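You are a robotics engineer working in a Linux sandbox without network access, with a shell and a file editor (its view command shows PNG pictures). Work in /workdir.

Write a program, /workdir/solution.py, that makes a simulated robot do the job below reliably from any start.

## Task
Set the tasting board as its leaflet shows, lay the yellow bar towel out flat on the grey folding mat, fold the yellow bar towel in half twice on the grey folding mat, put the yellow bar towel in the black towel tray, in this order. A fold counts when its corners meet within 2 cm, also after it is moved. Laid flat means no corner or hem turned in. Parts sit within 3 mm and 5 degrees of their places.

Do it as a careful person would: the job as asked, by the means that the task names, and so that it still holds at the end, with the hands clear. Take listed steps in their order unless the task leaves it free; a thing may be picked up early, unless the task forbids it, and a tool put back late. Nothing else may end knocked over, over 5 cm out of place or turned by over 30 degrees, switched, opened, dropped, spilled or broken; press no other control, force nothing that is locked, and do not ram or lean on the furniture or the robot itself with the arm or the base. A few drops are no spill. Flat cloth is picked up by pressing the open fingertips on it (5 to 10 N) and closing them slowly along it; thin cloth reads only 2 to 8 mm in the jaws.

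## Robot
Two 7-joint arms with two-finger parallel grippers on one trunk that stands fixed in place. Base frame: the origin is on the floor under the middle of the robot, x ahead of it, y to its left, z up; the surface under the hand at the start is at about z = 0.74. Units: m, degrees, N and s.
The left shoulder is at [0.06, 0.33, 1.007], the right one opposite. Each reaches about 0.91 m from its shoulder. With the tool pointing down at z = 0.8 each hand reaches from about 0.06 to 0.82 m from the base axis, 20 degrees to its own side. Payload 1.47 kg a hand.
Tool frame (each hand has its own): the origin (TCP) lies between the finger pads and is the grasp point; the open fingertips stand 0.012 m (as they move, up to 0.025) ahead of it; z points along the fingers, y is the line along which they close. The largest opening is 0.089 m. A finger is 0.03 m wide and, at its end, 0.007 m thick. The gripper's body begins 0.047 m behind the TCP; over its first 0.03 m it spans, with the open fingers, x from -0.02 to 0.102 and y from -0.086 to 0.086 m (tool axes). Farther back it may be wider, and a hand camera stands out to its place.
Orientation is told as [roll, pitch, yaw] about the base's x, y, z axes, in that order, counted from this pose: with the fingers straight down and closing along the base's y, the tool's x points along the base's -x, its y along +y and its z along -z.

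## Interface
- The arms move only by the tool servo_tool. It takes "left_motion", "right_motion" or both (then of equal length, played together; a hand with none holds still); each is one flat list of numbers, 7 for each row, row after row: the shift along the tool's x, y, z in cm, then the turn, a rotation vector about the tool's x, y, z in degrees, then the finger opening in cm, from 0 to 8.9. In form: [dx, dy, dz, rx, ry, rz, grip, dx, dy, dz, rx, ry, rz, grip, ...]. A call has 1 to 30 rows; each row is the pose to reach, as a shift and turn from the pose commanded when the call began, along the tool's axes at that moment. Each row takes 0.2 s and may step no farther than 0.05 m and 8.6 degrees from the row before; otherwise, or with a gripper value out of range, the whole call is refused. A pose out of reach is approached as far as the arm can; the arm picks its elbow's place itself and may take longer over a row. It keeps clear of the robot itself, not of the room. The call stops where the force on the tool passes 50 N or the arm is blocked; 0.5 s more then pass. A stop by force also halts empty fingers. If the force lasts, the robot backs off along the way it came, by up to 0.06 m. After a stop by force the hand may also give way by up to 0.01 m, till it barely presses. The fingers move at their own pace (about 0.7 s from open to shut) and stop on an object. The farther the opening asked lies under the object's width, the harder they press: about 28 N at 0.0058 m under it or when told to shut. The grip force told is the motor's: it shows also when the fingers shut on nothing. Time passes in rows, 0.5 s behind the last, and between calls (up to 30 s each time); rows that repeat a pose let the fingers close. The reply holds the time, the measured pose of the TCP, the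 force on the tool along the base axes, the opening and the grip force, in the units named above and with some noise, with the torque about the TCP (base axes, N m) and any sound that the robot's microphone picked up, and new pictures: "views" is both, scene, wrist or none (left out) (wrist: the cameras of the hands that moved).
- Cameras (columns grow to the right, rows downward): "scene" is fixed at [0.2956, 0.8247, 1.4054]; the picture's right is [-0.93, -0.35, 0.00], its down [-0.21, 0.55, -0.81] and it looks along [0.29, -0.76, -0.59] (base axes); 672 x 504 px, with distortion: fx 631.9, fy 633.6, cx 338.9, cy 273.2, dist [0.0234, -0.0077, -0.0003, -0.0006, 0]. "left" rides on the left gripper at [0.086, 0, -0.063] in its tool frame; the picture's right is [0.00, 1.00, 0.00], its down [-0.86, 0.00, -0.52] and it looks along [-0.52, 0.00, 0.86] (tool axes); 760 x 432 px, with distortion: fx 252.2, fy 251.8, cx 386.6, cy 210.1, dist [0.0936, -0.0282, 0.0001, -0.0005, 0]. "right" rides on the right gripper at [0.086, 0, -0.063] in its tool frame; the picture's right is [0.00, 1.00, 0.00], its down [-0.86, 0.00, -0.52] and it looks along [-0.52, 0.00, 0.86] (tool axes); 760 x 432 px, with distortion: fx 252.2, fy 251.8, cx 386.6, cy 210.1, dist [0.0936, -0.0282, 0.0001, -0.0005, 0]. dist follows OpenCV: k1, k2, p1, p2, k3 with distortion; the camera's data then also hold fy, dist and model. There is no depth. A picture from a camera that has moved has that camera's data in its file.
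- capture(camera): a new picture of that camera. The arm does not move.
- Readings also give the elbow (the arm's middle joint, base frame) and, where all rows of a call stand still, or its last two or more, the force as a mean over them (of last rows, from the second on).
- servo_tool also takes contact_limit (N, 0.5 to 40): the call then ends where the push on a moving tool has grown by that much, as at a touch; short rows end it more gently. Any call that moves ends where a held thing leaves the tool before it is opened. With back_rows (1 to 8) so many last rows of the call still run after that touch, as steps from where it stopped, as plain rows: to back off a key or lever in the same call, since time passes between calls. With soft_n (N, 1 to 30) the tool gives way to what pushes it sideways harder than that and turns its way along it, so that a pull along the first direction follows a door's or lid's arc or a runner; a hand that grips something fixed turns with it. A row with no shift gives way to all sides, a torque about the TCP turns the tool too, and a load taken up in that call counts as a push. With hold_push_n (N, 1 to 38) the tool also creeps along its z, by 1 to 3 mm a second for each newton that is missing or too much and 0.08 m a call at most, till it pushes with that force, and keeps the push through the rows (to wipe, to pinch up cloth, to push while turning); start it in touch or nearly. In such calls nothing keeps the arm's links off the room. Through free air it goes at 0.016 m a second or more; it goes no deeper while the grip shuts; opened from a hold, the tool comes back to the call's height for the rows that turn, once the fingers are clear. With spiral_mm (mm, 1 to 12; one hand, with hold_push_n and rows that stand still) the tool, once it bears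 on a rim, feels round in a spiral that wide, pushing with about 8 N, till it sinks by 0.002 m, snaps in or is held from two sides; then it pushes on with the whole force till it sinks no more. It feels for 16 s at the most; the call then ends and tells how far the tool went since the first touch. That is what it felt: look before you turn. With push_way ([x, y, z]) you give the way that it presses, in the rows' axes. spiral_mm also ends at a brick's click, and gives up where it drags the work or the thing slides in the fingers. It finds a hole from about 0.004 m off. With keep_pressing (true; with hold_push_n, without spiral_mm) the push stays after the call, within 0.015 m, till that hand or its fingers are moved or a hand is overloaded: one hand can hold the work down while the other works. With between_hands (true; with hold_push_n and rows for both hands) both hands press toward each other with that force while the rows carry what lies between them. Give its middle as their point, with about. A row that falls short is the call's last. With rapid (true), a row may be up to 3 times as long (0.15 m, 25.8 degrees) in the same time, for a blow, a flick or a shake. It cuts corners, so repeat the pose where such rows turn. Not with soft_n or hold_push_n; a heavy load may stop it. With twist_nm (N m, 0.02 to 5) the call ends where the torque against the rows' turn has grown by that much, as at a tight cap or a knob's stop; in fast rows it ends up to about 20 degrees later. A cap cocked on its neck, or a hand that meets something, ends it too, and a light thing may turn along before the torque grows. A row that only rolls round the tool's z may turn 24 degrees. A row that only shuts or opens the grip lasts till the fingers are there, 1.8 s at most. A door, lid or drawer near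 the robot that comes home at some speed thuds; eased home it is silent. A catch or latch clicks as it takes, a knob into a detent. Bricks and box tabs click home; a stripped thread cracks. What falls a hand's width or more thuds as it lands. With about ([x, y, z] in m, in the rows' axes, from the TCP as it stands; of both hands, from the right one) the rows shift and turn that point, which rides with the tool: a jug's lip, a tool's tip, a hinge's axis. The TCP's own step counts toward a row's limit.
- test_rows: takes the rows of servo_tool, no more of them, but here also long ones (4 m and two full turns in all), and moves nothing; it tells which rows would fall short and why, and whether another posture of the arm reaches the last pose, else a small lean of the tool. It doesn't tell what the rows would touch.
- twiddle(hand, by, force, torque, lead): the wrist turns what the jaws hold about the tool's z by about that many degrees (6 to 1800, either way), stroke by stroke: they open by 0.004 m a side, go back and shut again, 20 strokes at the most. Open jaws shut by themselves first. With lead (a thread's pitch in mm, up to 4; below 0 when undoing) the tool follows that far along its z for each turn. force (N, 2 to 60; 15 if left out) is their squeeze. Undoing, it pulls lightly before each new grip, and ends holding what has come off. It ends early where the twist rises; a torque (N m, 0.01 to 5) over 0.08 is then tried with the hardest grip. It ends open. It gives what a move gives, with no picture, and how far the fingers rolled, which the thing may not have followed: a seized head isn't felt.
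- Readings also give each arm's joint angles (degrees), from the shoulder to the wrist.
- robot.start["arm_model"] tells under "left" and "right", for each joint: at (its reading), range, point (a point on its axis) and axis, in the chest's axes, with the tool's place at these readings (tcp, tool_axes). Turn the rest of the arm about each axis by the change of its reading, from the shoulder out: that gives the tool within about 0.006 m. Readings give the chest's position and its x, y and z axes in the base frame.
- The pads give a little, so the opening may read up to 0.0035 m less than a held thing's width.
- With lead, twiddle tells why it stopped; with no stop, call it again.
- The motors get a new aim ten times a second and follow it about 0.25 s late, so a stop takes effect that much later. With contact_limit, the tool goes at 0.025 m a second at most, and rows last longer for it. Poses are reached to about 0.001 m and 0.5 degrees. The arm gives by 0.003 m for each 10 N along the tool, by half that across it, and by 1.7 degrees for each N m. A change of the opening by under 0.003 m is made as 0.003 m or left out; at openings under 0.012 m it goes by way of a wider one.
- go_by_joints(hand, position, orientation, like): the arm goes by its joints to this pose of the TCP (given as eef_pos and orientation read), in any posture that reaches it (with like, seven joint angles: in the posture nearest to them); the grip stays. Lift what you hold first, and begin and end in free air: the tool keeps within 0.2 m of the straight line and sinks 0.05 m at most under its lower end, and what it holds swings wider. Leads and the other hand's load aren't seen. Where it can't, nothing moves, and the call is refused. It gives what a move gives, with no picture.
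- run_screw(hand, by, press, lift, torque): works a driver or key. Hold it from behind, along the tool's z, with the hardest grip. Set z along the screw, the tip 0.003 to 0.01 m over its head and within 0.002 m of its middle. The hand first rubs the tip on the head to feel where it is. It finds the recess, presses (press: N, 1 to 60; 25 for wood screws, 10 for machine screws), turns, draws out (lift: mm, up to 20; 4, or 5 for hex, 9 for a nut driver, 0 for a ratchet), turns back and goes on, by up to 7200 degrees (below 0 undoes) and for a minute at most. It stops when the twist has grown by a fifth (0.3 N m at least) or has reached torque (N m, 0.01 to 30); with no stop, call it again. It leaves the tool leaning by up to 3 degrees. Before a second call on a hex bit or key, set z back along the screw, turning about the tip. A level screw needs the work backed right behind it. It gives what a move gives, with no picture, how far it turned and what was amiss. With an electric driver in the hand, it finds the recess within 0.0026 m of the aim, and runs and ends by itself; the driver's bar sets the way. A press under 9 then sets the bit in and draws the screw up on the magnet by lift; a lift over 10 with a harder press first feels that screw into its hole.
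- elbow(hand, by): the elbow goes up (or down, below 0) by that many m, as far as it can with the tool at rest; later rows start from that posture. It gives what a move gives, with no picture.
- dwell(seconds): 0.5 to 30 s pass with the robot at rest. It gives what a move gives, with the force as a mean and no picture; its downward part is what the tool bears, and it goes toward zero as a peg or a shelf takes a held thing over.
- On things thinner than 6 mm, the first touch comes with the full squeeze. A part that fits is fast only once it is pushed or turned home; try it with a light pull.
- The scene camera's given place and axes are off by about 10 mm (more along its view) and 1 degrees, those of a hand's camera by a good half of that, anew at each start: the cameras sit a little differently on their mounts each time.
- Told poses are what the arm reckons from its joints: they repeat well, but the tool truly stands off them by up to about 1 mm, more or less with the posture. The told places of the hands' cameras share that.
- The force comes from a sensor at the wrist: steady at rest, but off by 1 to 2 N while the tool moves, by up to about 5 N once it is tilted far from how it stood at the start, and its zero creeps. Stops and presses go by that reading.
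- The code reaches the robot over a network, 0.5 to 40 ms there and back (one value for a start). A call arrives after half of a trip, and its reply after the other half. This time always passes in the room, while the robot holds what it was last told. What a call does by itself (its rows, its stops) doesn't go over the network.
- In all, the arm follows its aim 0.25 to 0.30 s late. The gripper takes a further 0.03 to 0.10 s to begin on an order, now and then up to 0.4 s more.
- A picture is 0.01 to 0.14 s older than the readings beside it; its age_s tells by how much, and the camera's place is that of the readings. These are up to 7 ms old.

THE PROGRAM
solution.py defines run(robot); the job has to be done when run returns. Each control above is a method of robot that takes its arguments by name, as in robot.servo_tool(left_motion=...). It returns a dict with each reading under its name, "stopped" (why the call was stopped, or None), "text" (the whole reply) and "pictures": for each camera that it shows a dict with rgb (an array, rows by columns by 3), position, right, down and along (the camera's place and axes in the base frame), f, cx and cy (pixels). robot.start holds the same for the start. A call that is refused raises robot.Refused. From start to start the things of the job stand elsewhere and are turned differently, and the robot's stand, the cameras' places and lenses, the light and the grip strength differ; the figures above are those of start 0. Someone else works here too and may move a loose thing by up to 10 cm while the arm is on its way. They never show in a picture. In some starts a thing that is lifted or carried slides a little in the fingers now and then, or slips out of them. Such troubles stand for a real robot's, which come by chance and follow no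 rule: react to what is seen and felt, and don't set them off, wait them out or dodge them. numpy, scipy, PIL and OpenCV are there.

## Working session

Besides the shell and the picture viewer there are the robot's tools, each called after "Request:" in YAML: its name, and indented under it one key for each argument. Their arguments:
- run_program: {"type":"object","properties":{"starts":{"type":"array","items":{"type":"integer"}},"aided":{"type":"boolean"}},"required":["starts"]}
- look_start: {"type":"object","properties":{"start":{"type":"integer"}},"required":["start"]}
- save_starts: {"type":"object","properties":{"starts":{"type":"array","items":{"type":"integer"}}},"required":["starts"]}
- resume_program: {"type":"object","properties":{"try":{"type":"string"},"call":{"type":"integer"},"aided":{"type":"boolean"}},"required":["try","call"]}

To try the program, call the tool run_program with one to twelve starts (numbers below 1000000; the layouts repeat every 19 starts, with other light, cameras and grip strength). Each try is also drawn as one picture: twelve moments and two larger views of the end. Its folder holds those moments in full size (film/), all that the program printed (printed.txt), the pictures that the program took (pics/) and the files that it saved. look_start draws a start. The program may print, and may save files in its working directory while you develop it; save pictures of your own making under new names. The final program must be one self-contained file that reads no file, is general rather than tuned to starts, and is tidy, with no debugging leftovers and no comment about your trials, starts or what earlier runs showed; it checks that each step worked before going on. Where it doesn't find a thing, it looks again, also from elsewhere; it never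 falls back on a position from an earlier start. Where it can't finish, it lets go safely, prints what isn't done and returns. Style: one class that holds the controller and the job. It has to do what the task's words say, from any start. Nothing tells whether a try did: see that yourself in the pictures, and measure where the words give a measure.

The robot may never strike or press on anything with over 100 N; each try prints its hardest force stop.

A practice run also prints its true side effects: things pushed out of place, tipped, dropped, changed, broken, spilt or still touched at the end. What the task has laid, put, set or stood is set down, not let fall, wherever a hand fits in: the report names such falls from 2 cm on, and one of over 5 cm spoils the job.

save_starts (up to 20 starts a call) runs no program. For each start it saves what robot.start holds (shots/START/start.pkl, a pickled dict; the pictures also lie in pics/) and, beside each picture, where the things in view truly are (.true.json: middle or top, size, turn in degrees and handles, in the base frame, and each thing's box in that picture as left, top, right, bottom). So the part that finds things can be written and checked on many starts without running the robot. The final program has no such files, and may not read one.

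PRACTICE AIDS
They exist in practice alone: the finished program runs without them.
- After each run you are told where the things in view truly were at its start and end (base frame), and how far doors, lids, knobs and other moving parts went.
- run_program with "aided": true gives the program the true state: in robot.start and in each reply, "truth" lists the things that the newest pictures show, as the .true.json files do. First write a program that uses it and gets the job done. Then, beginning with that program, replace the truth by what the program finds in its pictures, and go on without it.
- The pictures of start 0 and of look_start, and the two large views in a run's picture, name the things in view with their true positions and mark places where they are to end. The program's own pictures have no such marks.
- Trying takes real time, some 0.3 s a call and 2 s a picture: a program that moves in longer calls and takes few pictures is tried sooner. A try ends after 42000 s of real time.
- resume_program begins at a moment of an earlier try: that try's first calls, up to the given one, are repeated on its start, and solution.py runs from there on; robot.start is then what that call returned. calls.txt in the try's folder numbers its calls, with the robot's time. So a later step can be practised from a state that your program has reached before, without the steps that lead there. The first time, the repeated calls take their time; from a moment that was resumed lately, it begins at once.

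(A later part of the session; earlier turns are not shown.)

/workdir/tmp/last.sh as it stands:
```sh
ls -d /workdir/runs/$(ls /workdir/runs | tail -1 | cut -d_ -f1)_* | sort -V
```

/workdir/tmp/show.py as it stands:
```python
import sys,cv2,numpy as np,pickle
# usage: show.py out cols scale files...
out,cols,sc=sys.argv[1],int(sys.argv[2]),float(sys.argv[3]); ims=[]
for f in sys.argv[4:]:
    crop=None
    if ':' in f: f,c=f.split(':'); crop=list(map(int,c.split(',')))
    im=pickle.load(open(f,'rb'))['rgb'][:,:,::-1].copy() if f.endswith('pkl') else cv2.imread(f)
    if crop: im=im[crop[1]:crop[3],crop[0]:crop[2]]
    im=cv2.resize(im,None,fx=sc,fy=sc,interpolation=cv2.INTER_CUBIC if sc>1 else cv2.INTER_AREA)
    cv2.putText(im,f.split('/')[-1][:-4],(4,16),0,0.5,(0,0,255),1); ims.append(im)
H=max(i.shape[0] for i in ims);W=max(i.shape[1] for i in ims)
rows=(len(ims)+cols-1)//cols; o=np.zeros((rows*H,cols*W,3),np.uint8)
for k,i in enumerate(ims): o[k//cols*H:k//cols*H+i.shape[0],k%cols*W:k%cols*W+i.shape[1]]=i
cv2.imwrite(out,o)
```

View /workdir/tmp/a.png

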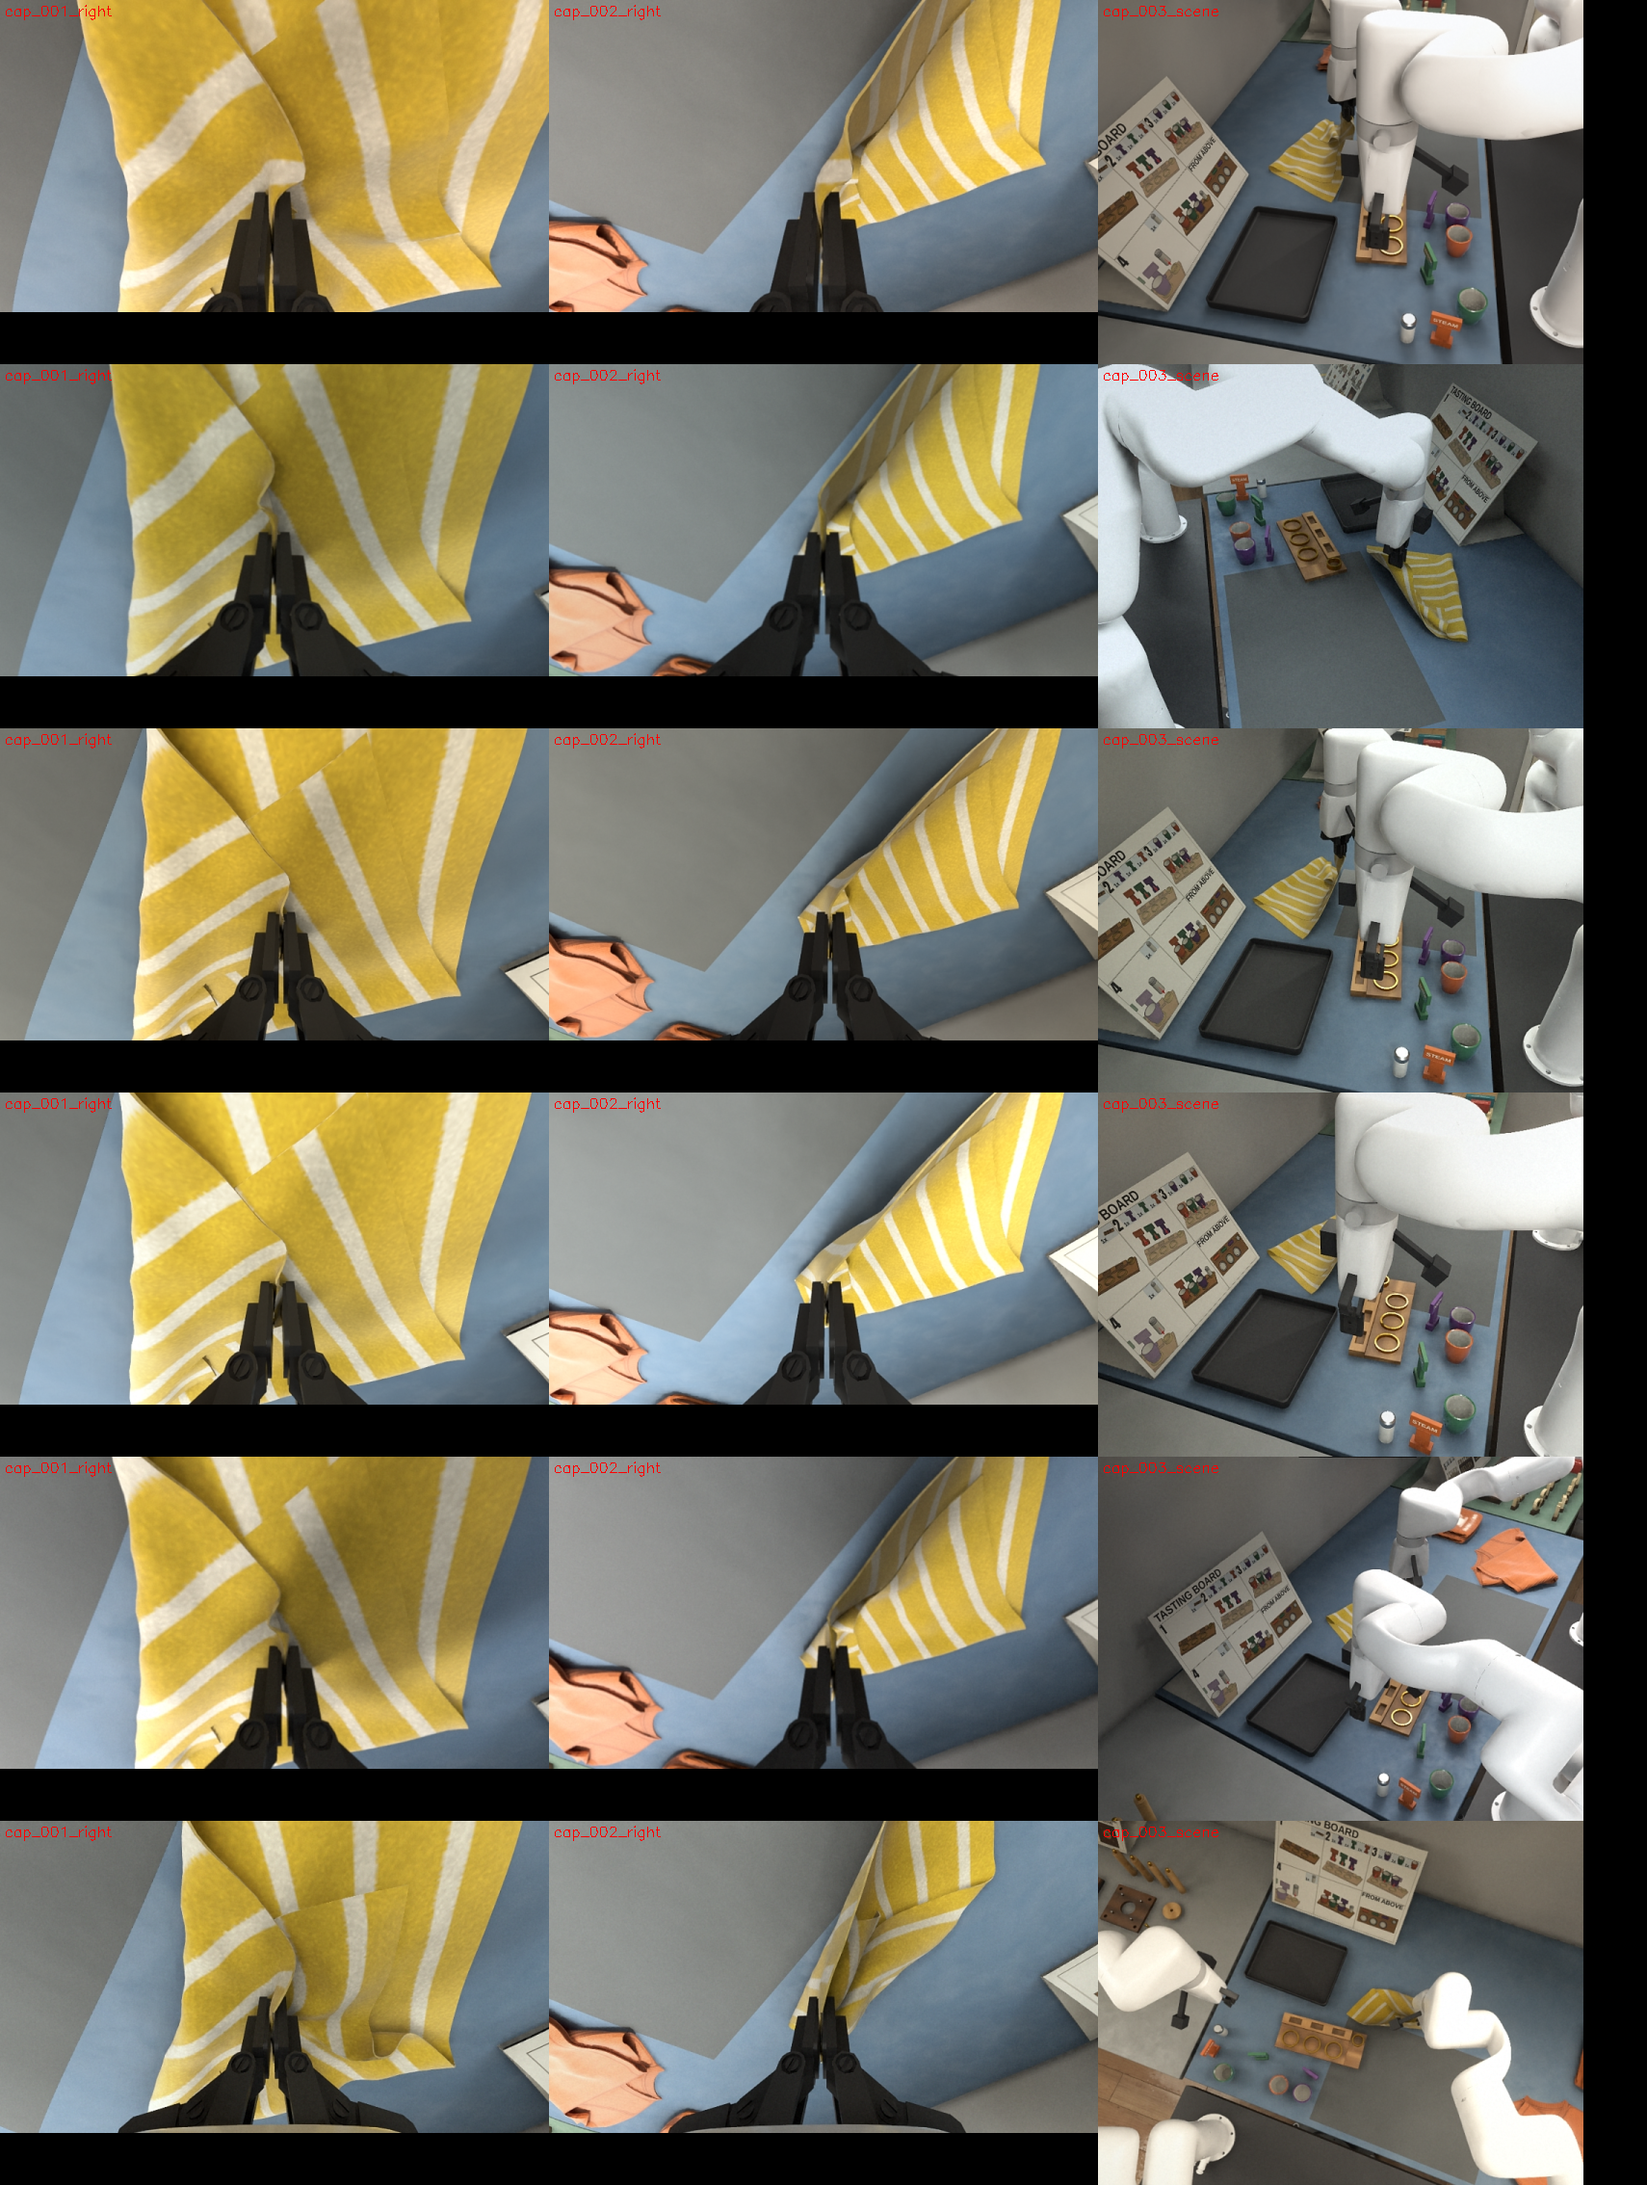

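```bash
cd /workdir; cat > dev/base.py <<'E'
import numpy as np, pickle, time, os
from scipy.spatial.transform import Rotation as Rot
R0=np.diag([-1.,1.,-1.])
V=lambda *a: np.array(a,float)
def unit(deg): return V(np.cos(np.radians(deg)),np.sin(np.radians(deg)))
def head(v): return np.degrees(np.arctan2(v[1],v[0]))
def ori(roll=0,pitch=0,yaw=0): return Rot.from_euler('xyz',[roll,pitch,yaw],degrees=True).as_matrix()@R0
def tool(yaw,lean=0,toward=None):
    u=unit(yaw if toward is None else toward)
    return Rot.from_rotvec(np.radians(lean)*V(u[1],-u[0],0)).as_matrix()@ori(0,0,yaw)
SH={'left':V(.06,.33,1.007),'right':V(.06,-.33,1.007)}
def log(*a):
    with open('log.txt','a') as f: print(*a,file=f)
np.set_printoptions(precision=3,suppress=True,linewidth=200)
class B:
    def __init__(s,robot):
        s.r=robot; s.last=robot.start; s.grip={}; s.n=0
        for h in SH: s.grip[h]=8.9 if s.last[h+'_width']>0.085 else (0 if s.last[h+'_grasp_force']>5 else s.last[h+'_width']*100)
    def pos(s,h): return np.array(s.last[h+'_eef_pos'])
    def rot(s,h): return ori(*s.last[h+'_orientation'])
    def play(s,paths,**kw):
        n=max(len(p) for p in paths.values())
        paths={h:p+[p[-1]]*(n-len(p)) for h,p in paths.items()}
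        ref={h:(s.pos(h),s.rot(h)) for h in paths}
        for i in range(0,n,30):
            a={}
            for h,pa in paths.items():
                p,R=ref[h]
                a[h+'_motion']=[float(x) for q,Q,g in pa[i:i+30] for x in [*(R.T@(q-p)*100),*np.degrees(Rot.from_matrix(R.T@Q).as_rotvec()),g]]
                ref[h]=pa[min(i+30,n)-1][:2]; s.grip[h]=pa[min(i+30,n)-1][2]
            s.last=s.r.servo_tool(**a,**kw)
            ex=[l for l in s.last['text'].split('\n') if ':' not in l or len(l)>110]
            if ex and 'as much as was asked' not in ex[0]: log('   !!',ex)
            if s.last['stopped'] or any('reach' in l for l in ex): break
        for h in paths:
            log('  ',h,'t',s.last['time_s'],s.last[h+'_eef_pos'],s.last[h+'_orientation'],'err %.4f'%np.linalg.norm(s.pos(h)-paths[h][-1][0]),'F',s.last[h+'_force'],'w',s.last[h+'_width'],s.last[h+'_grasp_force'])
        return s.last
    def move(s,way,step=0.04,hold=0,ease=True,**kw):
        "way: hand -> list of (p,R); equal lengths"
        K={}
        for h,w in way.items():
            k=[(s.pos(h),s.rot(h))]
            for p,R in w: k.append((k[-1][0] if p is None else V(*p),k[-1][1] if R is None else R))
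            K[h]=k
        m=len(k)-1
        cost=np.array([max(max(np.linalg.norm(k[i+1][0]-k[i][0])/step,np.degrees(Rot.from_matrix(k[i][1].T@k[i+1][1]).magnitude())/8) for k in K.values())+1e-6 for i in range(m)])
        cum=np.r_[0,np.cumsum(cost)]
        n=int(np.ceil(cum[-1])); sp=np.ones(n)
        if ease and n>1: sp=np.r_[.25,.6,np.ones(max(n-2,0)),.75,.45,.15]
        u=np.cumsum(sp)/sp.sum()*cum[-1]
        paths={}
        for h,k in K.items():
            pa=[]
            for x in u:
                i=min(np.searchsorted(cum,x,'right')-1,m-1); f=(x-cum[i])/cost[i]
                pa.append((k[i][0]+(k[i+1][0]-k[i][0])*f,k[i][1]@Rot.from_rotvec(Rot.from_matrix(k[i][1].T@k[i+1][1]).as_rotvec()*f).as_matrix(),s.grip[h]))
            paths[h]=pa+[pa[-1]]*hold
        return s.play(paths,**kw)
    def go(s,h,p=None,R=None,g=None,**kw):
        if g is not None: s.grip[h]=g
        return s.move({h:[(p,R)]},**kw)
    def cap(s,c,name=None):
        r=s.r.capture(camera=c); d=dict(r['pictures'][c]); d['truth']=r.get('truth'); d['state']={k:v for k,v in s.last.items() if k not in('pictures','truth')}
        pickle.dump(d,open('cap_%03d_%s.pkl'%(s.n,name or c),'wb')); s.n+=1
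        return r
    def tw(s,c='scene',name=None):
        r=s.cap(c,name); T={t['name']:t for t in r.get('truth',[])}; t=T.get('yellow bar towel')
        if not t: return None
        C=np.array(t['own_corners'])
        log('TOWEL',name or '',t['own_corners'],'top',t['top_z'],'open',t['lies_open'],'sides',np.linalg.norm(C-np.roll(C,-1,0),axis=1),'diag',np.linalg.norm(C[:2]-C[2:],axis=1),{k:v for k,v in t.items() if k not in('name','own_corners','top_z','lies_open','corners','box','centre')})
        return C
    def pinch(s,h,xy,R,w=4.5,f=5,n=7):
        tip=V(xy[0],xy[1],0.742); low=0.025*R[:,2]; low[2]-=0.015*abs(R[2,0])
        p=tip-low
        s.go(h,p+[0,0,.06],R,w)
        s.go(h,p+[0,0,.008],R)
        s.go(h,p-[0,0,.015],R,step=0.004,contact_limit=2.0,ease=False)
        p,Q=s.pos(h),s.rot(h)
        rows=[(p,Q,w)]*2+[(p,Q,w*(1-i/n)) for i in range(1,n+1)]+[(p,Q,0)]*2
        return s.play({h:rows},hold_push_n=f)
    def release(s,hs,w=4.0,up=0.08):
        for h in hs: s.grip[h]=w
        s.move({h:[(None,None)] for h in hs},hold=3)
        s.move({h:[(s.pos(h)+[0,0,up],None)] for h in hs},step=0.025)
def yawfor(h,xy,axis,off=10):
    "yaw that closes along axis, in the half turn that starts off degrees from the arm's plane"
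    az=head(V(*xy[:2])-SH[h][:2]); sg=1 if h=='left' else -1
    return az+sg*(off+(sg*(axis+90-az)-off)%180)
E
cat > solution.py <<'E'
import sys; sys.path.insert(0,'/workdir/dev')
from base import *
def run(robot):
    b=B(robot)
    T={t['name']:t for t in robot.start['truth']}; mx,my,_=T['grey folding mat']['top']
    b.go('left',[0.40,0.40,1.0])
    C=b.tw()[:,:2]; rot=head(C[1]-C[0])+64.4
    eB,sB=unit(-103+rot),unit(-176+rot)
    pB=C[1]+eB*0.027+sB*0.006
    yB=yawfor('right',pB,-103+rot,-5)
    b.pinch('right',pB,tool(yB,15),w=4.5,f=5)
    b.move({'right':[(b.pos('right')+[-0.01,-0.01,0.04],None),([*(C[0]+0.225*unit(-88+rot)),0.85],None)]},step=0.025)
    C=b.tw(name='B')[:,:2]
    d=unit(-76+rot); pA=C[0]+d*0.02
    yA=yawfor('left',pA,-76+rot)
    b.pinch('left',pA,tool(yA),w=5,f=5)
    b.move({'left':[(b.pos('left')+[-0.01,0,0.06],None)]},step=0.025); b.tw(name='A')
    yc=my+0.02; s=0.105
    b.move({'left':[([mx+.2,yc+s+.03,0.98],tool(yA,25,-20)),([mx+.22,yc+s,1.17],tool(yA,55,-20))],'right':[([mx+.2,yc-s+.03,0.98],tool(yB,25,10)),([mx+.22,yc-s,1.17],tool(yB,55,10))]},step=0.03,hold=4)
    b.tw(name='hang')
    for i in range(4):
        b.move({'left':[(b.pos('left')+[0,0.004,0],None)],'right':[(b.pos('right')-[0,0.004,0],None)]},hold=2)
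        if abs(b.last['left_force'][1]-b.last['right_force'][1])>3: break
    s=(b.pos('left')[1]-b.pos('right')[1])/2
    b.tw(name='hang2')
    way={}
    for h,sg,y in(('left',1,yA),('right',-1,yB)):
        way[h]=[([mx+.25,yc+sg*s,1.17],None),([mx+.17,yc+sg*s,1.07],tool(y,40,0)),([mx-.11,yc+sg*s,0.80],tool(y,10,0)),([mx-.15,yc+sg*s,0.775],tool(y))]
    b.move(way,step=0.03); b.tw(name='laid')
    b.release(SH)
    b.move({'left':[([0.35,0.1,1.0],tool(0))],'right':[([mx+.08,yc,1.1],tool(-5,-20))]}); b.go('right',g=8.9,hold=3)
    b.tw('right','flat'); b.tw()
E
```

```text
(no output)
```

Request:
run_program:
  starts: [5,4]
  aided: true

```text
start 5: the program ran to its end; ended at 51 s after 29 calls; force stops 0; side effects: none; picture: runs/007_start5/film.png
truly, at the start (base frame, m): tasting board middle [0.421, 0.145, 0.752], turned -84.0 degrees; orange tasting cup middle [0.258, 0.206, 0.766], turned 91.0 degrees; orange name sign middle [0.282, 0.427, 0.78], turned -8.0 degrees; green tasting cup middle [0.235, 0.364, 0.766], turned -144.0 degrees; green name sign middle [0.314, 0.289, 0.78], turned 112.0 degrees; purple tasting cup middle [0.261, 0.136, 0.766], turned 3.0 degrees; purple name sign middle [0.318, 0.133, 0.78], turned -104.0 degrees; cocoa shaker middle [0.342, 0.428, 0.769], turned -96.0 degrees; yellow bar towel middle [0.634, -0.072, 0.744], its own corners [[0.592, 0.116, 0.741], [0.657, -0.024, 0.743], [0.652, -0.154, 0.743], [0.588, 0.049, 0.742]], 44% lying open; grey folding mat top [0.37, -0.15, 0.74], turned 90.0 degrees; black towel tray inside top [0.62, 0.305, 0.744], turned 90.0 degrees; black towel tray middle [0.62, 0.305, 0.752], turned -90.0 degrees
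truly, at the end (base frame, m): tasting board middle [0.421, 0.145, 0.752], turned -84.0 degrees; orange tasting cup middle [0.258, 0.206, 0.766], turned 91.0 degrees; orange name sign middle [0.282, 0.427, 0.78], turned -8.0 degrees; green tasting cup middle [0.235, 0.364, 0.766], turned -144.0 degrees; green name sign middle [0.314, 0.289, 0.78], turned 112.0 degrees; purple tasting cup middle [0.261, 0.136, 0.766], turned 3.0 degrees; purple name sign middle [0.318, 0.133, 0.78], turned -104.0 degrees; cocoa shaker middle [0.342, 0.428, 0.769], turned -96.0 degrees; yellow bar towel middle [0.342, -0.121, 0.742], its own corners [[0.204, 0.004, 0.766], [0.204, -0.259, 0.762], [0.545, -0.237, 0.741], [0.505, 0.016, 0.741]], 89% lying open; grey folding mat top [0.37, -0.15, 0.74], turned 90.0 degrees; black towel tray inside top [0.62, 0.305, 0.744], turned 90.0 degrees; black towel tray middle [0.62, 0.305, 0.752], turned -90.0 degrees

start 4: the program ran to its end; ended at 52 s after 29 calls; force stops 0; side effects: none; picture: runs/007_start4/film.png
truly, at the start (base frame, m): tasting board middle [0.545, 0.254, 0.752], turned -91.0 degrees; orange tasting cup middle [0.428, 0.137, 0.766], turned 104.0 degrees; orange name sign middle [0.337, 0.277, 0.78], turned -70.0 degrees; green tasting cup middle [0.415, 0.376, 0.766], turned -69.0 degrees; green name sign middle [0.43, 0.064, 0.78], turned -18.0 degrees; purple tasting cup middle [0.448, 0.215, 0.766], turned 86.0 degrees; purple name sign middle [0.389, 0.293, 0.78], turned 67.0 degrees; cocoa shaker middle [0.351, 0.099, 0.769], turned -8.0 degrees; yellow bar towel middle [0.739, -0.107, 0.744], its own corners [[0.697, 0.081, 0.741], [0.761, -0.061, 0.743], [0.754, -0.193, 0.744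], [0.694, 0.014, 0.742]], 44% lying open; grey folding mat top [0.47, -0.2, 0.74], turned 90.0 degrees; black towel tray inside top [0.72, 0.255, 0.744], turned 90.0 degrees; black towel tray middle [0.72, 0.255, 0.752], turned -90.0 degrees
truly, at the end (base frame, m): tasting board middle [0.545, 0.254, 0.752], turned -91.0 degrees; orange tasting cup middle [0.428, 0.137, 0.766], turned 104.0 degrees; orange name sign middle [0.337, 0.277, 0.78], turned -70.0 degrees; green tasting cup middle [0.415, 0.376, 0.766], turned -69.0 degrees; green name sign middle [0.43, 0.064, 0.78], turned -18.0 degrees; purple tasting cup middle [0.448, 0.215, 0.766], turned 86.0 degrees; purple name sign middle [0.389, 0.293, 0.78], turned 67.0 degrees; cocoa shaker middle [0.351, 0.099, 0.769], turned -8.0 degrees; yellow bar towel middle [0.484, -0.282, 0.748], its own corners [[0.414, -0.307, 0.746], [0.336, -0.291, 0.746], [0.643, -0.387, 0.741], [0.537, -0.235, 0.741]], 48% lying open; grey folding mat top [0.47, -0.2, 0.74], turned 90.0 degrees; black towel tray inside top [0.72, 0.255, 0.744], turned 90.0 degrees
```

```bash
cd /workdir; RS=$(tmp/last.sh); for R in $RS; do grep -E 'TOWEL|!!' $R/log.txt; done; grep -A12 'TOWEL hang ' $R/log.txt; python3 tmp/show.py tmp/a.png 4 0.6 $(for R in $RS; do ls $R/cap_00[2456]*; done)
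```

```text
TOWEL  [[0.697, 0.081, 0.741], [0.761, -0.061, 0.743], [0.754, -0.193, 0.744], [0.694, 0.014, 0.742]] top 0.765 open 0.44 sides [0.156 0.132 0.216 0.067] diag [0.28  0.101] {}
TOWEL B [[0.753, 0.066, 0.746], [0.713, -0.144, 0.808], [0.745, -0.192, 0.743], [0.704, 0.025, 0.755]] top 0.835 open 0.41 sides [0.223 0.087 0.221 0.065] diag [0.258 0.177] {}
   !! ['left hand out of reach, approached as far as the arm can: row 15 (row 15: the arm is stretched; short by 0.015 m and 0.0 degrees)']
   !! ['left hand out of reach, approached as far as the arm can: row 1 (row 1: the arm is stretched; short by 0.005 m and 0.0 degrees)']
   !! ['left hand out of reach, approached as far as the arm can: row 5 (row 5: the arm is stretched; short by 0.005 m and 0.0 degrees)']
TOWEL A [[0.753, 0.065, 0.743], [0.713, -0.144, 0.808], [0.745, -0.192, 0.743], [0.704, 0.025, 0.755]] top 0.835 open 0.41 sides [0.222 0.087 0.221 0.064] diag [0.257 0.177] {}
TOWEL hang [[0.664, -0.268, 0.905], [0.722, -0.272, 1.155], [0.683, -0.362, 0.802], [0.682, -0.235, 0.741]] top 1.165 open 0.15 sides [0.257 0.366 0.141 0.168] diag [0.141 0.418] {}
TOWEL hang2 [[0.658, -0.282, 0.905], [0.722, -0.288, 1.155], [0.674, -0.342, 0.8], [0.682, -0.235, 0.741]] top 1.166 open 0.15 sides [0.258 0.362 0.122 0.172] diag [0.122 0.419] {}
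TOWEL laid [[0.413, -0.308, 0.747], [0.329, -0.291, 0.746], [0.643, -0.387, 0.741], [0.537, -0.235, 0.741]] top 0.77 open 0.47 sides [0.086 0.328 0.185 0.144] diag [0.243 0.215] {}
TOWEL flat [[0.414, -0.307, 0.746], [0.336, -0.291, 0.746], [0.643, -0.387, 0.741], [0.537, -0.235, 0.741]] top 0.768 open 0.48 sides [0.08  0.322 0.185 0.143] diag [0.243 0.209] {}
TOWEL  [[0.414, -0.307, 0.746], [0.336, -0.291, 0.746], [0.643, -0.387, 0.741], [0.537, -0.235, 0.741]] top 0.768 open 0.48 sides [0.08  0.322 0.185 0.143] diag [0.243 0.209] {}
TOWEL  [[0.592, 0.116, 0.741], [0.657, -0.024, 0.743], [0.652, -0.154, 0.743], [0.588, 0.049, 0.742]] top 0.766 open 0.44 sides [0.154 0.13  0.213 0.067] diag [0.277 0.1  ] {}
TOWEL B [[0.649, 0.104, 0.75], [0.612, -0.105, 0.812], [0.639, -0.156, 0.743], [0.601, 0.062, 0.755]] top 0.837 open 0.4 sides [0.221 0.09  0.222 0.064] diag [0.26  0.177] {}
TOWEL A [[0.644, 0.084, 0.806], [0.613, -0.105, 0.812], [0.646, -0.141, 0.743], [0.588, 0.066, 0.805]] top 0.837 open 0.38 sides [0.192 0.085 0.224 0.059] diag [0.234 0.173] {}
TOWEL hang [[0.604, -0.031, 1.158], [0.624, -0.223, 1.154], [0.632, -0.237, 0.792], [0.571, 0.015, 0.819]] top 1.167 open 0.18 sides [0.193 0.362 0.261 0.344] diag [0.421 0.414] {}
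TOWEL hang2 [[0.605, -0.015, 1.158], [0.623, -0.239, 1.154], [0.621, -0.233, 0.791], [0.599, 0.031, 0.816]] top 1.167 open 0.16 sides [0.225 0.363 0.266 0.345] diag [0.427 0.433] {}
TOWEL laid [[0.22, -0.01, 0.756], [0.227, -0.238, 0.746], [0.545, -0.237, 0.741], [0.505, 0.016, 0.741]] top 0.765 open 0.87 sides [0.228 0.318 0.256 0.287] diag [0.397 0.377] {}
TOWEL flat [[0.204, 0.004, 0.766], [0.204, -0.259, 0.762], [0.545, -0.237, 0.741], [0.505, 0.016, 0.741]] top 0.766 open 0.89 sides [0.263 0.342 0.256 0.302] diag [0.418 0.408] {}
TOWEL  [[0.204, 0.004, 0.766], [0.204, -0.259, 0.762], [0.545, -0.237, 0.741], [0.505, 0.016, 0.741]] top 0.766 open 0.89 sides [0.263 0.342 0.256 0.302] diag [0.418 0.408] {}
TOWEL hang [[0.604, -0.031, 1.158], [0.624, -0.223, 1.154], [0.632, -0.237, 0.792], [0.571, 0.015, 0.819]] top 1.167 open 0.18 sides [0.193 0.362 0.261 0.344] diag [0.421 0.414] {}
   left t 32.6 [0.5911, -0.021, 1.1695] [-37.7, -43.1, 28.6] err 0.0008 F [-0.5, -0.9, -0.3] w 0.0023 26.7
   right t 32.6 [0.5902, -0.2391, 1.1696] [29.7, -48.7, -27.4] err 0.0008 F [0.0, 0.3, 0.0] w 0.0023 27.8
   left t 33.8 [0.5912, -0.017, 1.1695] [-37.7, -43.1, 28.6] err 0.0001 F [-0.4, -1.0, -0.4] w 0.0023 26.3
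   right t 33.8 [0.5898, -0.2422, 1.1694] [29.7, -48.7, -27.4] err 0.0010 F [-0.1, 0.3, 0.0] w 0.0023 27.8
   left t 34.9 [0.5916, -0.0137, 1.1693] [-37.7, -43.1, 28.6] err 0.0008 F [-0.4, -1.0, -0.4] w 0.0023 27.0
   right t 34.9 [0.5898, -0.2469, 1.1696] [29.7, -48.7, -27.4] err 0.0007 F [0.0, 0.6, 0.2] w 0.0023 27.9
   left t 36.0 [0.5915, -0.0095, 1.1695] [-37.7, -43.0, 28.6] err 0.0003 F [-0.4, -1.3, -0.3] w 0.0023 26.6
   right t 36.0 [0.5898, -0.251, 1.1693] [29.7, -48.7, -27.4] err 0.0003 F [-0.1, 0.9, 0.1] w 0.0023 27.8
TOWEL hang2 [[0.605, -0.015, 1.158], [0.623, -0.239, 1.154], [0.621, -0.233, 0.791], [0.599, 0.031, 0.816]] top 1.167 open 0.16 sides [0.225 0.363 0.266 0.345] diag [0.427 0.433] {}
   left t 42.7 [0.2206, -0.0098, 0.7746] [-0.1, -0.4, 13.5] err 0.0009 F [0.4, -2.7, 1.1] w 0.0029 27.9
   right t 42.7 [0.2188, -0.2499, 0.7757] [0.1, 0.2, -13.9] err 0.0016 F [0.3, 3.0, 0.3] w 0.0023 28.1
TOWEL laid [[0.22, -0.01, 0.756], [0.227, -0.238, 0.746], [0.545, -0.237, 0.741], [0.505, 0.016, 0.741]] top 0.765 open 0.87 sides [0.228 0.318 0.256 0.287] diag [0.397 0.377] {}
```

View /workdir/tmp/a.png

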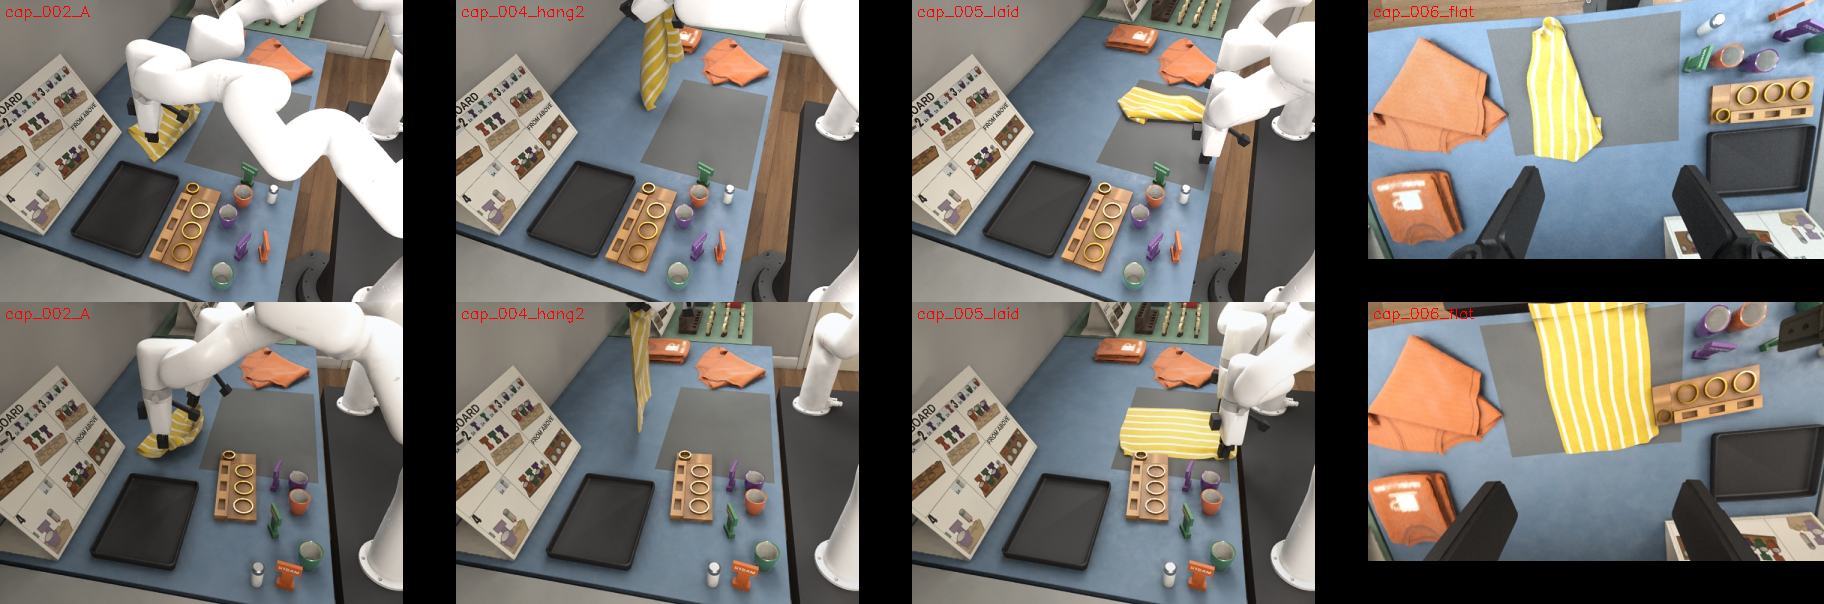

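```bash
cd /workdir; R=runs/007_start5; python3 tmp/show.py tmp/a.png 2 2.2 $R/cap_007_scene.pkl:280,130,600,300 $R/cap_006_flat.pkl:240,0,560,270
```

```text
(no output)
```

View /workdir/tmp/a.png

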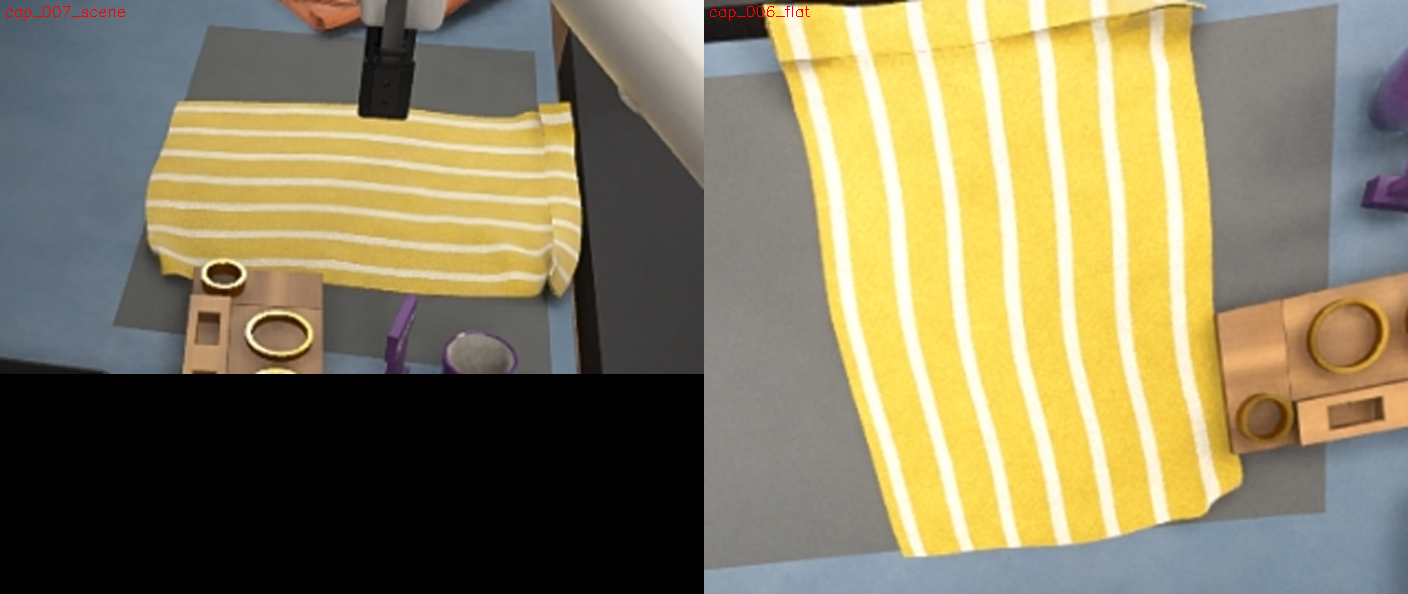

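```bash
cd /workdir; cat > solution.py <<'E'
import sys; sys.path.insert(0,'/workdir/dev')
from base import *
def lay(b,yl,yr,c,u,s,hang,lean=0):
    "c: final middle of the edge, u: drag direction (deg)"
    U=unit(u); N=V(0,1); way={}
    for h,sg,y in(('left',1,yl),('right',-1,yr)):
        P=lambda back,z: [*(c-U*back+N*sg*s),z]
        top=0.766+hang
        way[h]=[(P(hang+.09,top+.02),tool(y,lean,0)),(P(hang-.05,top-.04),tool(y,lean*.8,0)),(P(.03,.785),tool(y)),(P(0,.772),tool(y))]
    b.move({h:w[:1] for h,w in way.items()},step=0.025,hold=5); b.tw(name='hang')
    b.move({h:w[1:] for h,w in way.items()},step=0.03); b.tw(name='laid')
    b.move({'left':[(b.pos('left')-[0,.004,0],None)],'right':[(b.pos('right')+[0,.004,0],None)]})
    b.release(SH,4.5)
def run(robot):
    k=int(os.getcwd().split('start')[-1])//19
    b=B(robot)
    T={t['name']:t for t in robot.start['truth']}; mx,my,_=T['grey folding mat']['top']
    b.go('left',[0.40,0.40,1.0])
    C=b.tw()[:,:2]; rot=head(C[1]-C[0])+65.5
    if k%2==0:
        pB=C[1]+unit(-176+rot)*0.027+unit(-103+rot)*0.014
        yB=yawfor('right',pB,-176+rot)
        b.pinch('right',pB,tool(yB),w=4.5,f=5)
        b.move({'right':[(b.pos('right')+[-0.01,-0.01,0.04],None),([*(C[0]+0.21*unit(-105+rot)),0.86],tool(yB+45))]},step=0.025)
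        A0=C[0]; C=b.tw(name='B')[:,:2]
        a=head(b.pos('right')[:2]-C[0])*.5+(-121+rot)*.5
        pA=C[0]+unit(a)*0.027+unit(a+90)*0.012
        yA=yawfor('left',pA,a)
        b.pinch('left',pA,tool(yA),w=4.5,f=5)
        b.move({'left':[(b.pos('left')+[-0.01,0,0.06],None)]},step=0.025); b.tw(name='A')
        s=0.104
        b.move({'left':[([mx+.2,my+s+.03,1.0],tool(0,15,0))],'right':[([mx+.2,my-s+.03,1.0],tool(0,15,0))]},step=0.03)
        lay(b,0,0,V(mx-.14,my),180,s,0.37,60)
    else:
        pD=C[3]+unit(-8+rot)*0.027+unit(-102+rot)*0.016
        yD=yawfor('right',pD,-8+rot)
        b.pinch('right',pD,tool(yD),w=4.5,f=5)
        b.move({'right':[(b.pos('right')+[0,0,0.05],None),([*(C[3]+V(0.04,-0.18)),0.93],tool(yD+20))]},step=0.025)
        C=b.tw(name='D')[:,:2]
        a=-35+rot
        pA=C[0]+unit(a)*0.027+unit(a-90)*0.012
        yA=yawfor('left',pA,a)
        b.pinch('left',pA,tool(yA),w=4.5,f=5)
        b.move({'left':[(b.pos('left')+[-0.01,0,0.06],None)]},step=0.025); b.tw(name='A')
        s=0.16
        b.move({'left':[([mx+.12,my+s+.03,1.04],tool(0))],'right':[([mx+.12,my-s+.03,1.04],tool(0))]},step=0.03)
        lay(b,0,0,V(mx+.125,my),0,s,0.26,0)
    b.move({'left':[([0.35,0.3,1.0],tool(0))],'right':[([mx+.03,my,1.08],tool(-5,-20))]}); b.go('right',g=8.9,hold=3)
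    b.tw('right','flat')
E
```

```text
(no output)
```

Request:
run_program:
  starts: [7,26,12,31]
  aided: true

```text
start 7: the program ran to its end; ended at 38 s after 25 calls; force stops 0; side effects: none; picture: runs/008_start7/film.png
truly, at the start (base frame, m): tasting board middle [0.421, 0.279, 0.752], turned -91.0 degrees; orange tasting cup middle [0.309, 0.239, 0.766], turned 108.0 degrees; orange name sign middle [0.333, 0.335, 0.78], turned -93.0 degrees; green tasting cup middle [0.313, 0.411, 0.766], turned 69.0 degrees; green name sign middle [0.232, 0.25, 0.78], turned 50.0 degrees; purple tasting cup middle [0.257, 0.324, 0.766], turned 100.0 degrees; purple name sign middle [0.232, 0.141, 0.78], turned 171.0 degrees; cocoa shaker middle [0.306, 0.132, 0.769], turned -51.0 degrees; yellow bar towel middle [0.601, -0.068, 0.744], its own corners [[0.566, 0.121, 0.741], [0.628, -0.02, 0.743], [0.617, -0.151, 0.744], [0.56, 0.055, 0.742]], 44% lying open; grey folding mat top [0.37, -0.15, 0.74], turned 90.0 degrees; black towel tray inside top [0.62, 0.305, 0.744], turned 90.0 degrees; black towel tray middle [0.62, 0.305, 0.752], turned -90.0 degrees; valve rod middle [0.55, 0.75, 0.781], turned -90.0 degrees; short post middle [0.475, 0.775, 0.779], turned 90.0 degrees; valve stand middle [0.55, 0.75, 0.753], turned 90.0 degrees
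truly, at the end (base frame, m): tasting board middle [0.421, 0.279, 0.752], turned -91.0 degrees; orange tasting cup middle [0.309, 0.239, 0.766], turned 108.0 degrees; orange name sign middle [0.333, 0.335, 0.78], turned -93.0 degrees; green tasting cup middle [0.313, 0.411, 0.766], turned 69.0 degrees; green name sign middle [0.232, 0.25, 0.78], turned 50.0 degrees; purple tasting cup middle [0.257, 0.324, 0.766], turned 100.0 degrees; purple name sign middle [0.232, 0.141, 0.78], turned 171.0 degrees; cocoa shaker middle [0.306, 0.132, 0.769], turned -51.0 degrees; yellow bar towel middle [0.548, -0.164, 0.756], its own corners [[0.499, -0.137, 0.741], [0.545, -0.137, 0.763], [0.63, -0.171, 0.746], [0.439, -0.144, 0.746]], 26% lying open; grey folding mat top [0.37, -0.15, 0.74], turned 90.0 degrees; black towel tray inside top [0.62, 0.305, 0.744], turned 90.0 degrees; black towel tray middle [0.62, 0.305, 0.752], turned -90.0 degrees

start 26: the program ran to its end; ended at 50 s after 25 calls; force stops 0; side effects: none; picture: runs/008_start26/film.png
truly, at the start (base frame, m): tasting board middle [0.421, 0.279, 0.752], turned -91.0 degrees; orange tasting cup middle [0.309, 0.239, 0.766], turned 108.0 degrees; orange name sign middle [0.333, 0.335, 0.78], turned -93.0 degrees; green tasting cup middle [0.313, 0.411, 0.766], turned 69.0 degrees; green name sign middle [0.232, 0.25, 0.78], turned 50.0 degrees; purple tasting cup middle [0.257, 0.324, 0.766], turned 100.0 degrees; purple name sign middle [0.232, 0.141, 0.78], turned 171.0 degrees; cocoa shaker middle [0.306, 0.132, 0.769], turned -51.0 degrees; yellow bar towel middle [0.601, -0.068, 0.744], its own corners [[0.566, 0.121, 0.741], [0.628, -0.02, 0.743], [0.617, -0.151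, 0.744], [0.56, 0.055, 0.742]], 44% lying open; grey folding mat top [0.37, -0.15, 0.74], turned 90.0 degrees; black towel tray inside top [0.62, 0.305, 0.744], turned 90.0 degrees; black towel tray middle [0.62, 0.305, 0.752], turned -90.0 degrees
truly, at the end (base frame, m): tasting board middle [0.421, 0.279, 0.752], turned -91.0 degrees; orange tasting cup middle [0.309, 0.239, 0.766], turned 108.0 degrees; orange name sign middle [0.333, 0.335, 0.78], turned -93.0 degrees; green tasting cup middle [0.313, 0.411, 0.766], turned 69.0 degrees; green name sign middle [0.232, 0.25, 0.78], turned 50.0 degrees; purple tasting cup middle [0.257, 0.324, 0.766], turned 100.0 degrees; purple name sign middle [0.232, 0.141, 0.78], turned 171.0 degrees; cocoa shaker middle [0.306, 0.132, 0.769], turned -51.0 degrees; yellow bar towel middle [0.348, -0.306, 0.751], its own corners [[0.385, -0.369, 0.75], [0.364, -0.387, 0.741], [0.237, -0.356, 0.742], [0.479, -0.33, 0.77]], 33% lying open; grey folding mat top [0.37, -0.15, 0.74], turned 90.0 degrees; black towel tray inside top [0.62, 0.305, 0.744], turned 90.0 degrees; black towel tray middle [0.62, 0.305, 0.752], turned -90.0 degrees

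start 12: the program ran to its end; ended at 59 s after 25 calls; force stops 0; side effects: none; picture: runs/008_start12/film.png
truly, at the start (base frame, m): tasting board middle [0.417, 0.297, 0.752], turned -92.0 degrees; orange tasting cup middle [0.38, 0.105, 0.766], turned 64.0 degrees; orange name sign middle [0.212, 0.338, 0.78], turned 77.0 degrees; green tasting cup middle [0.287, 0.378, 0.766], turned 44.0 degrees; green name sign middle [0.229, 0.111, 0.78], turned 90.0 degrees; purple tasting cup middle [0.227, 0.197, 0.766], turned 23.0 degrees; purple name sign middle [0.309, 0.3, 0.78], turned -16.0 degrees; cocoa shaker middle [0.291, 0.116, 0.769], turned -162.0 degrees; yellow bar towel middle [0.608, -0.062, 0.744], its own corners [[0.593, 0.13, 0.741], [0.637, -0.019, 0.743], [0.611, -0.149, 0.744], [0.579, 0.064, 0.742]], 44% lying open; grey folding mat top [0.37, -0.15, 0.74], turned 90.0 degrees; black towel tray inside top [0.62, 0.305, 0.744], turned 90.0 degrees; black towel tray middle [0.62, 0.305, 0.752], turned -90.0 degrees
truly, at the end (base frame, m): tasting board middle [0.417, 0.297, 0.752], turned -92.0 degrees; orange tasting cup middle [0.38, 0.105, 0.766], turned 64.0 degrees; orange name sign middle [0.212, 0.338, 0.78], turned 77.0 degrees; green tasting cup middle [0.287, 0.378, 0.766], turned 44.0 degrees; green name sign middle [0.229, 0.111, 0.78], turned 90.0 degrees; purple tasting cup middle [0.227, 0.197, 0.766], turned 23.0 degrees; purple name sign middle [0.309, 0.3, 0.78], turned -16.0 degrees; cocoa shaker middle [0.291, 0.116, 0.769], turned -162.0 degrees; yellow bar towel middle [0.364, -0.141, 0.746], its own corners [[0.254, -0.068, 0.754], [0.234, -0.211, 0.754], [0.575, -0.233, 0.749],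 [0.473, -0.047, 0.748]], 74% lying open; grey folding mat top [0.37, -0.15, 0.74], turned 90.0 degrees; black towel tray inside top [0.62, 0.305, 0.744], turned 90.0 degrees; black towel tray middle [0.62, 0.305, 0.752], turned -90.0 degrees

start 31: the program ran to its end; ended at 45 s after 25 calls; force stops 0; side effects: none; picture: runs/008_start31/film.png
truly, at the start (base frame, m): tasting board middle [0.417, 0.298, 0.752], turned -92.0 degrees; orange tasting cup middle [0.38, 0.106, 0.766], turned 64.0 degrees; orange name sign middle [0.211, 0.338, 0.78], turned 77.0 degrees; green tasting cup middle [0.287, 0.378, 0.766], turned 44.0 degrees; green name sign middle [0.229, 0.112, 0.78], turned 90.0 degrees; purple tasting cup middle [0.227, 0.197, 0.766], turned 23.0 degrees; purple name sign middle [0.309, 0.3, 0.78], turned -16.0 degrees; cocoa shaker middle [0.291, 0.116, 0.769], turned -162.0 degrees; yellow bar towel middle [0.608, -0.061, 0.744], its own corners [[0.593, 0.13, 0.741], [0.637, -0.019, 0.743], [0.611, -0.149, 0.744], [0.579, 0.064, 0.742]], 44% lying open; grey folding mat top [0.37, -0.15, 0.74], turned 90.0 degrees; black towel tray inside top [0.62, 0.305, 0.744], turned 90.0 degrees; black towel tray middle [0.62, 0.305, 0.752], turned -90.0 degrees; leaflet middle [0.884, 0.25, 0.873], turned -90.0 degrees
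truly, at the end (base frame, m): tasting board middle [0.417, 0.298, 0.752], turned -92.0 degrees; orange tasting cup middle [0.38, 0.106, 0.766], turned 64.0 degrees; orange name sign middle [0.211, 0.338, 0.78], turned 77.0 degrees; green tasting cup middle [0.287, 0.378, 0.766], turned 44.0 degrees; green name sign middle [0.229, 0.112, 0.78], turned 90.0 degrees; purple tasting cup middle [0.227, 0.197, 0.766], turned 23.0 degrees; purple name sign middle [0.309, 0.3, 0.78], turned -16.0 degrees; cocoa shaker middle [0.291, 0.116, 0.769], turned -162.0 degrees; yellow bar towel middle [0.399, -0.293, 0.756], its own corners [[0.362, -0.324, 0.76], [0.449, -0.258, 0.741], [0.318, -0.331, 0.741], [0.429, -0.312, 0.786]], 20% lying open; grey folding mat top [0.37, -0.15, 0.74], turned 90.0 degrees; black towel tray inside top [0.62, 0.305, 0.744], turned 90.0 degrees; black towel tray middle [0.62, 0.305, 0.752], turned -90.0 degrees
```

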